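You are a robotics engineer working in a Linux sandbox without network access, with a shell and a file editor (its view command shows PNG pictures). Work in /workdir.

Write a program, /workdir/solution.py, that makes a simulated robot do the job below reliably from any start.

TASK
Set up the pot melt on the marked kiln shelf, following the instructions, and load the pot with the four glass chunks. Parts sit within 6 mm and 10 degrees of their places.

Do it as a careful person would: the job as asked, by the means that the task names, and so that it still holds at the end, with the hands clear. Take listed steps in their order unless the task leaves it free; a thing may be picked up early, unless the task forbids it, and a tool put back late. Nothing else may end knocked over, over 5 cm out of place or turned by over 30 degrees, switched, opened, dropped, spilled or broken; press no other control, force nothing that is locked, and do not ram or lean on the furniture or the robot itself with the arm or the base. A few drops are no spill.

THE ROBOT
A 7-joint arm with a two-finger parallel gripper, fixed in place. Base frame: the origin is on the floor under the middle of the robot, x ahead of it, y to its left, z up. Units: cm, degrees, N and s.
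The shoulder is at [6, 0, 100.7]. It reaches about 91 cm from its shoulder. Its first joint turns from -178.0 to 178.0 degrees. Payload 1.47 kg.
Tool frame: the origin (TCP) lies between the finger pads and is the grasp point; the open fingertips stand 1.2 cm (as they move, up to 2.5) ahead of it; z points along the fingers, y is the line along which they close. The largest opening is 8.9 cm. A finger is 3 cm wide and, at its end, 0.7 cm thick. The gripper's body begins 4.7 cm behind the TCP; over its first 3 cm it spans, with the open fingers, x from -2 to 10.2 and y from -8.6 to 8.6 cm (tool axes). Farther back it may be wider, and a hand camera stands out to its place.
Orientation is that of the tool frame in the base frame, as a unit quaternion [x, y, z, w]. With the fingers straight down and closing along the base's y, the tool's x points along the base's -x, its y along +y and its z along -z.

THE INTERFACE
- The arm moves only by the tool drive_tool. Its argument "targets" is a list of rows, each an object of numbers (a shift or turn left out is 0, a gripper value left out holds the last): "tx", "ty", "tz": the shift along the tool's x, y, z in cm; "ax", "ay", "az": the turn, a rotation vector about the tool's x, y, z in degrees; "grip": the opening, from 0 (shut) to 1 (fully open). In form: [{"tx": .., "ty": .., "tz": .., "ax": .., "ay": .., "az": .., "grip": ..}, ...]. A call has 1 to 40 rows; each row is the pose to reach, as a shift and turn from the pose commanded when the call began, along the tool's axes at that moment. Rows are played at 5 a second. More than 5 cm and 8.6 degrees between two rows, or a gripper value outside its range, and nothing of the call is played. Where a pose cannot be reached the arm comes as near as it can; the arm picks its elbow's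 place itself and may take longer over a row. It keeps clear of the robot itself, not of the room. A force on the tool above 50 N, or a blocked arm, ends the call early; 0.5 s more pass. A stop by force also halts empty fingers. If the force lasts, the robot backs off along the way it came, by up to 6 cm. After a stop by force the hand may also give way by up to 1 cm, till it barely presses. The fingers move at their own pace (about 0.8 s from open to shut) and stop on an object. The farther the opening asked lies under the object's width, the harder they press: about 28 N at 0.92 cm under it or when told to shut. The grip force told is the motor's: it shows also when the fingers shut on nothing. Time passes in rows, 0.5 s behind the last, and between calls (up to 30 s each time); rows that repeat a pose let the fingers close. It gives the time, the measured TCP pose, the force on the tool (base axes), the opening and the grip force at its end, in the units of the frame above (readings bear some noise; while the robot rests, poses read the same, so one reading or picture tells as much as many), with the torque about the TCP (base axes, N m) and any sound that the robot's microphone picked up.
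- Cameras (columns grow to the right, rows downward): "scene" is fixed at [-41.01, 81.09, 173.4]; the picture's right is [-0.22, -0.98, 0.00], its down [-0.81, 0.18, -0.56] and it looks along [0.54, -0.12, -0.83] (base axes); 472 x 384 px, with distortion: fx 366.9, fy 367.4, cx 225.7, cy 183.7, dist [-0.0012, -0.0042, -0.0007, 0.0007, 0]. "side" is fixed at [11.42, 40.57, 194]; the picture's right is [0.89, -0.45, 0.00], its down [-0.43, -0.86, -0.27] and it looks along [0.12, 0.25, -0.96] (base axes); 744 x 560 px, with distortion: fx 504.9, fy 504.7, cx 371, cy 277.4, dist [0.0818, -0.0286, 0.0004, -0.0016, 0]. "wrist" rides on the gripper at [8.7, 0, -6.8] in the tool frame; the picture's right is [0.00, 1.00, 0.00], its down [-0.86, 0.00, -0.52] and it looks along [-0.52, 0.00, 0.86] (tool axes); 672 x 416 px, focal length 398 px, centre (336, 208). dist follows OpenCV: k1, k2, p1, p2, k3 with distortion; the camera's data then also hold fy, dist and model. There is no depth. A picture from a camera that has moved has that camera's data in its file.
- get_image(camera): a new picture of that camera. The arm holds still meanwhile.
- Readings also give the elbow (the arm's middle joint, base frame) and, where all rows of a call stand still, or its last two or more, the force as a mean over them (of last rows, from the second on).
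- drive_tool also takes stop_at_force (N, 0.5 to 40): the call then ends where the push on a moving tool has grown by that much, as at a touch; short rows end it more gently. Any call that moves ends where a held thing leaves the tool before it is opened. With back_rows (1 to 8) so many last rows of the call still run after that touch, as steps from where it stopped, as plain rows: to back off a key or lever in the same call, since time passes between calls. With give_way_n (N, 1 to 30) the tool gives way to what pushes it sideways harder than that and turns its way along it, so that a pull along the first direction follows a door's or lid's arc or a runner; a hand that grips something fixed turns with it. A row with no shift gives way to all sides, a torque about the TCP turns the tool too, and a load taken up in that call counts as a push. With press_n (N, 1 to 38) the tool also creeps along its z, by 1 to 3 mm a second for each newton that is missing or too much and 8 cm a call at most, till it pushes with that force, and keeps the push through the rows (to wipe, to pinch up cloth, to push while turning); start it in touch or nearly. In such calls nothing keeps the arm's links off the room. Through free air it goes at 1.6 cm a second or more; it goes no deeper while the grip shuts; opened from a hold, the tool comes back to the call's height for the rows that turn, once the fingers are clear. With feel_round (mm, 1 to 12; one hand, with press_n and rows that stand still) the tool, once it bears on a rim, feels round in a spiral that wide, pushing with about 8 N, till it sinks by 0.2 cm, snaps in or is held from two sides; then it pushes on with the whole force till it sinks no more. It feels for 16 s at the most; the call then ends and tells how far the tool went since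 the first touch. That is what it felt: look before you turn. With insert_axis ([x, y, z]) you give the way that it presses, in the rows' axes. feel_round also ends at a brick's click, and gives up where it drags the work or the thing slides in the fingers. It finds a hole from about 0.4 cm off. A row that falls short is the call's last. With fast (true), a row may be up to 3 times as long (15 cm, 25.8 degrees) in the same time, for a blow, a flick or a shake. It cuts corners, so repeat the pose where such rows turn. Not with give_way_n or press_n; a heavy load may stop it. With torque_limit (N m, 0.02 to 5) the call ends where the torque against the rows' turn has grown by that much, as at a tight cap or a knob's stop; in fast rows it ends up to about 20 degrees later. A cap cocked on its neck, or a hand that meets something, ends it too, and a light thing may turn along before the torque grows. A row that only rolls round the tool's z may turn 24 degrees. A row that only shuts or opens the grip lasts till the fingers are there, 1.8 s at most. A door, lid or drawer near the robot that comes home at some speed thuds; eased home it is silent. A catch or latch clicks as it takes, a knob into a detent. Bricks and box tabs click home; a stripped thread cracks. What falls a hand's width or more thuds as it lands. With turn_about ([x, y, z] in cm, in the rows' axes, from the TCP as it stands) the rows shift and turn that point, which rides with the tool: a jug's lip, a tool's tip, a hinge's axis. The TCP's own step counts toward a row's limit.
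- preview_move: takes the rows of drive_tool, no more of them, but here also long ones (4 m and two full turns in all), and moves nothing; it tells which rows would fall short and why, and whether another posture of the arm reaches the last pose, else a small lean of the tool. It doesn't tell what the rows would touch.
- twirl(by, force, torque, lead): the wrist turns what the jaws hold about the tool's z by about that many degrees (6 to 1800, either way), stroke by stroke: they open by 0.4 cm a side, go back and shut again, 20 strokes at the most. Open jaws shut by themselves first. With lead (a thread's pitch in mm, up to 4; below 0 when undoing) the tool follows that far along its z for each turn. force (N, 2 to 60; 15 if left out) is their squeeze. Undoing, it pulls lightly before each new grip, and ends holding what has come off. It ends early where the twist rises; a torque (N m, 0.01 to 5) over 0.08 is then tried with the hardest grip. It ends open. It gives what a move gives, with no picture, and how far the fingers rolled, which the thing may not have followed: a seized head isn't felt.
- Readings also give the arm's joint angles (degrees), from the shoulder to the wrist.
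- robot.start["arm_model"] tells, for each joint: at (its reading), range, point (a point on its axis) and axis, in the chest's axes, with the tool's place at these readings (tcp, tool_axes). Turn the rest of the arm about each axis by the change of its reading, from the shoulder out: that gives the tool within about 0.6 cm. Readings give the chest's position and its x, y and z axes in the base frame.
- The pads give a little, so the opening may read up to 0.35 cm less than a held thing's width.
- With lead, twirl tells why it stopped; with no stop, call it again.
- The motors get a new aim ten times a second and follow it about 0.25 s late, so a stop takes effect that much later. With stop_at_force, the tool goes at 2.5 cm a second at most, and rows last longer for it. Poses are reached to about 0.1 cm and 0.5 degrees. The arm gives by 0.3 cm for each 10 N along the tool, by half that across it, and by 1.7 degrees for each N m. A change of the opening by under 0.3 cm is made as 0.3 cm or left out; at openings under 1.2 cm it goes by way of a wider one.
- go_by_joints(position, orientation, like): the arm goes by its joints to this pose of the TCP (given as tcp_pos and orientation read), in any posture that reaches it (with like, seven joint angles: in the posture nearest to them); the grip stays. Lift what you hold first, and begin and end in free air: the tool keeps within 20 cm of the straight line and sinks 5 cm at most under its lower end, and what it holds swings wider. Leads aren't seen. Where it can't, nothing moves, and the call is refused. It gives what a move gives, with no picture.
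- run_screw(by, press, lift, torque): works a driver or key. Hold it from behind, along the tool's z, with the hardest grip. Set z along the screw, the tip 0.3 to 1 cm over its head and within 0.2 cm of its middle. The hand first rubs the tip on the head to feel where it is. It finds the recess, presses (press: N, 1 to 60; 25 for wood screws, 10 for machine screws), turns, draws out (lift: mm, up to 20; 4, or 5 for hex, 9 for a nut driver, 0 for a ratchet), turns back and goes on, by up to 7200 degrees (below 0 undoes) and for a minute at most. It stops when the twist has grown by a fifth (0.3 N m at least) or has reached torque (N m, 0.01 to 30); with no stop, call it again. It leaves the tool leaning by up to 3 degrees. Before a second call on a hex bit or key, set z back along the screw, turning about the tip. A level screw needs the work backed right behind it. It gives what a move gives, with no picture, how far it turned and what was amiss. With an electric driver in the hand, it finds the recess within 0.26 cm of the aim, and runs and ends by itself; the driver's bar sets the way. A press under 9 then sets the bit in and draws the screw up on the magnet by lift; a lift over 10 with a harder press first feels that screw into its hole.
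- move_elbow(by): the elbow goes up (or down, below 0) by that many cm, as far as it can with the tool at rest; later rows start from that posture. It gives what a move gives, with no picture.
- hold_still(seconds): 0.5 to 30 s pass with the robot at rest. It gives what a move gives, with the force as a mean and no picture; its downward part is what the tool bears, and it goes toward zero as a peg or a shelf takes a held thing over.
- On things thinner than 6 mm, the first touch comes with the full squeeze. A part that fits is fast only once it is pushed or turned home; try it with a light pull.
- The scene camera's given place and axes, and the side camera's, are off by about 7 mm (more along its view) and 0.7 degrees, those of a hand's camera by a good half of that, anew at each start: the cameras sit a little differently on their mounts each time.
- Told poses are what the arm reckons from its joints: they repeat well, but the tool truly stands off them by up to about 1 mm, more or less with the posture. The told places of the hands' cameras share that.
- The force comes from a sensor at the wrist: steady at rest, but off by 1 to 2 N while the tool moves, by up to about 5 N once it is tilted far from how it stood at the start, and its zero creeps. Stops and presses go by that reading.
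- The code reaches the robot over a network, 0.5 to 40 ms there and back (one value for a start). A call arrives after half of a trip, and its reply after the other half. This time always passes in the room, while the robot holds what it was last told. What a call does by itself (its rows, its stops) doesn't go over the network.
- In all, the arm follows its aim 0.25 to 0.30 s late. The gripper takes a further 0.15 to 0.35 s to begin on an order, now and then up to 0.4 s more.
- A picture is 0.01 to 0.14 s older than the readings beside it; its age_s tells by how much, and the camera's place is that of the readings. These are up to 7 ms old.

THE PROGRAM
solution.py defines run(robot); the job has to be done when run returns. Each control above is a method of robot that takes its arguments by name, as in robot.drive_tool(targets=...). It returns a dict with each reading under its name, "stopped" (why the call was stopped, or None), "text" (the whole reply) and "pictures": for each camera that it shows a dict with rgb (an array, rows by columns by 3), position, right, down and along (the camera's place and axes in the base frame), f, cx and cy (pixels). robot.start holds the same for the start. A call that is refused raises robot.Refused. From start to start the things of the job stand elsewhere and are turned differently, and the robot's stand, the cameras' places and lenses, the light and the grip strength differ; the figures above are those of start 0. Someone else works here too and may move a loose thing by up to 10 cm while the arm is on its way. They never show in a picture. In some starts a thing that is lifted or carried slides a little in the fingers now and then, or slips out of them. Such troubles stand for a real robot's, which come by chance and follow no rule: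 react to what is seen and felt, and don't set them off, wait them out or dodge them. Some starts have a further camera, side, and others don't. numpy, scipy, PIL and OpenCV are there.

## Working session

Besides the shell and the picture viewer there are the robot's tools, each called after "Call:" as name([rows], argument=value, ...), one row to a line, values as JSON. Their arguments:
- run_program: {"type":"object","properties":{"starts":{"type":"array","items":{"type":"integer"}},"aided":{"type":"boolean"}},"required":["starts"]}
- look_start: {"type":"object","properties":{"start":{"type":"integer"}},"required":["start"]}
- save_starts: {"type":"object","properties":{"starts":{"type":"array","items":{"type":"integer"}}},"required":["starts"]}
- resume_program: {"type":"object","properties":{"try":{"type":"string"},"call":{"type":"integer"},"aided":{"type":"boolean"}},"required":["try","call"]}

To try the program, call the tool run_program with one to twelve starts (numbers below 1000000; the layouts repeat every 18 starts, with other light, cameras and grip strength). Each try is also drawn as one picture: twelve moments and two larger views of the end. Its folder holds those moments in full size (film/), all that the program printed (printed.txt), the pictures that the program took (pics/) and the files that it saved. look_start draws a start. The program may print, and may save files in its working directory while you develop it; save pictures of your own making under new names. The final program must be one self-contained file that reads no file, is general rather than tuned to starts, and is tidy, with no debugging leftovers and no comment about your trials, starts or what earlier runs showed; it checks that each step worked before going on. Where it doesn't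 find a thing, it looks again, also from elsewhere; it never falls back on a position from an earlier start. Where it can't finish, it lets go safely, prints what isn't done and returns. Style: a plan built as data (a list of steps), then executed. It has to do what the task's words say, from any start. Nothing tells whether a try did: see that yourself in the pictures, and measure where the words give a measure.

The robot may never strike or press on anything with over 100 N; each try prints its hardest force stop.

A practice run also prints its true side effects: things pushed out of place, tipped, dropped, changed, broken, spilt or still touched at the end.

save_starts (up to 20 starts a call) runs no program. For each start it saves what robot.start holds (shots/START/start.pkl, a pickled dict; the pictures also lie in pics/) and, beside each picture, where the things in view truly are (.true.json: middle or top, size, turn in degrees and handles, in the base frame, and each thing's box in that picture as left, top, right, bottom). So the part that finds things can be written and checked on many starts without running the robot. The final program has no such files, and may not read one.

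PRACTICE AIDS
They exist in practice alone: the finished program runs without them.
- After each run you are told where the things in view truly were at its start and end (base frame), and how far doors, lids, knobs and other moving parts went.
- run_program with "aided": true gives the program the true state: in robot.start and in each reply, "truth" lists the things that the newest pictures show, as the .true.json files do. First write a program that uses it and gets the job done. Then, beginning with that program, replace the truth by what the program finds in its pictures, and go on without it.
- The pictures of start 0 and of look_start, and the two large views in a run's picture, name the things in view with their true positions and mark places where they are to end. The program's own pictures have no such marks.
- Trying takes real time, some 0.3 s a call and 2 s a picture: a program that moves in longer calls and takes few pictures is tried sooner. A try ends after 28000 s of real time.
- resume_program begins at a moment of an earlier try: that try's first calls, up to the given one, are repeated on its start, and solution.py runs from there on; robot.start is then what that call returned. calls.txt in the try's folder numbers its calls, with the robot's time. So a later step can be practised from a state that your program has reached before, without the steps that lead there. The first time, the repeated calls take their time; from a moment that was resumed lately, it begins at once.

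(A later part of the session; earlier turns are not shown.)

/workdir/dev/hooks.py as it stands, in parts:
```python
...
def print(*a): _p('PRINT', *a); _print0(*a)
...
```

View /tmp/a.png

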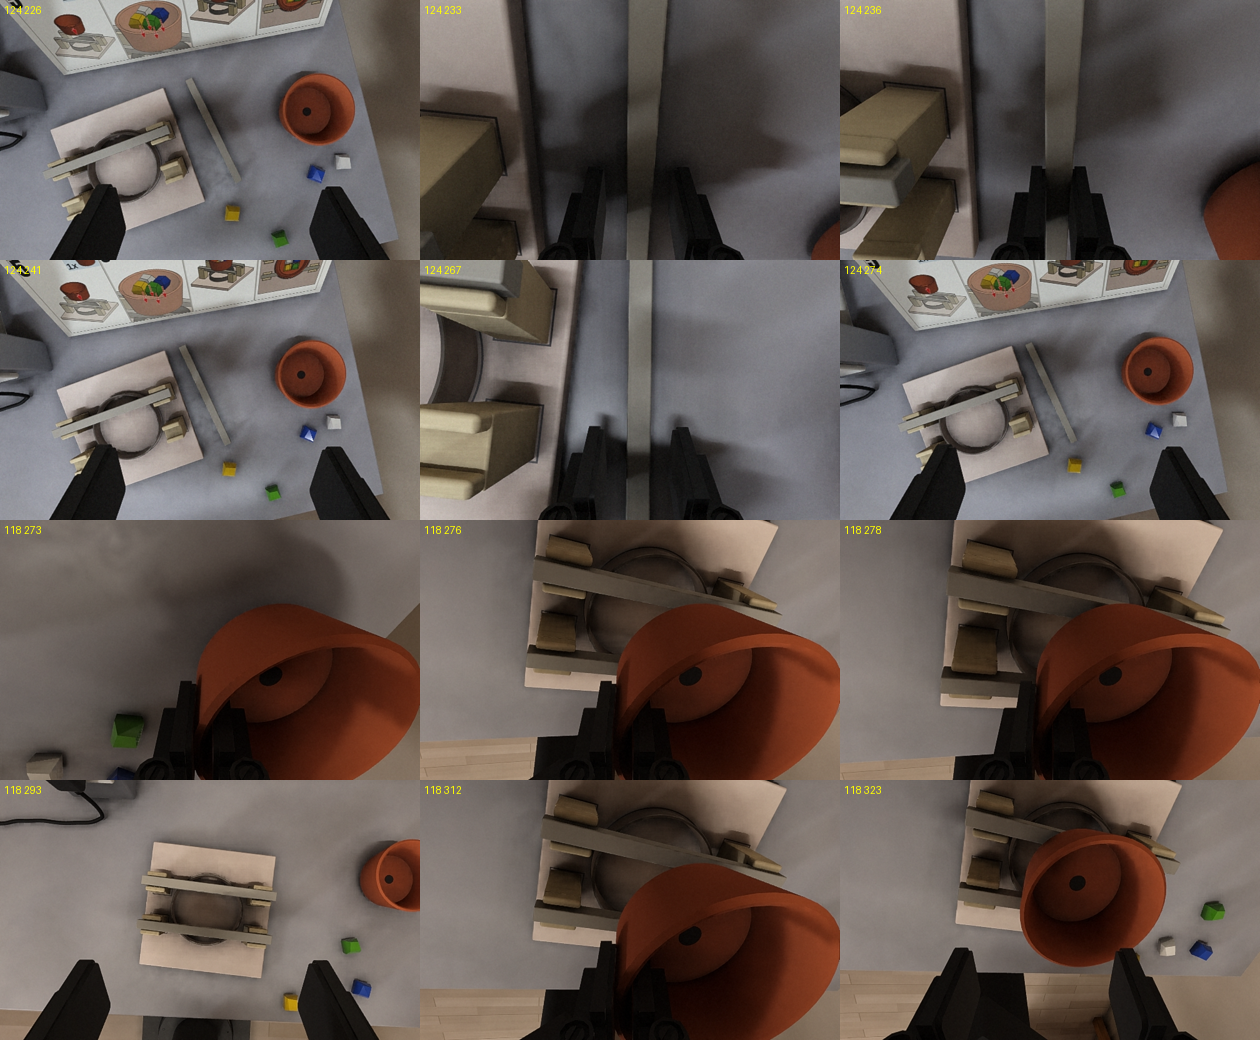

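```bash
cd /workdir && cmp solution.py runs/026_start128/solution.py && echo "same as tested" && grep -nE "open\(|pickle|truth|imwrite|\.load|\.save|_LOG|TODO|debug|start ?[0-9]|trial" solution.py; grep -n "^import\|^from" solution.py; python3 - <<E
import ast,collections
t=ast.parse(open('solution.py').read())
names=collections.Counter(n.id for n in ast.walk(t) if isinstance(n,ast.Name) and isinstance(n.ctx,ast.Load))+collections.Counter(n.attr for n in ast.walk(t) if isinstance(n,ast.Attribute))
print('unused:',[n.name for n in ast.walk(t) if isinstance(n,(ast.FunctionDef,ast.ClassDef)) and not names[n.name] and not n.name.startswith('__') and n.name!='run'])
E
cat runs/026_start*/printed.txt | sort | uniq -c
```

```text
same as tested
6:from collections import Counter
7:from dataclasses import dataclass, replace
8:from functools import lru_cache
9:from itertools import product
11:import cv2
12:import numpy as np
13:from numpy.linalg import inv, norm
14:from scipy.spatial import ConvexHull, KDTree
15:from scipy.spatial.transform import Rotation
unused: []
      1 A green chunk is no longer seen in its place.
      1 A yellow chunk is not seen where it was; looking for it.
      1 Putting a bar in the far notches: the bar was not where it had been.
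      1 Putting a bar in the near notches: a move was stopped: stopped in row 5: the held thing left the tool; the commanded pose is now the measured one.
      1 Putting a bar in the near notches: a move was stopped: stopped in row 6: the held thing left the tool; the commanded pose is now the measured one.
      2 Putting a post on the far left square: the post was not where it had been.
      1 Putting a post on the far right square: the post was not where it had been.
      1 Putting the pot on the bars: the pot met something above its place.
     12 The pot melt is set up and loaded.
```

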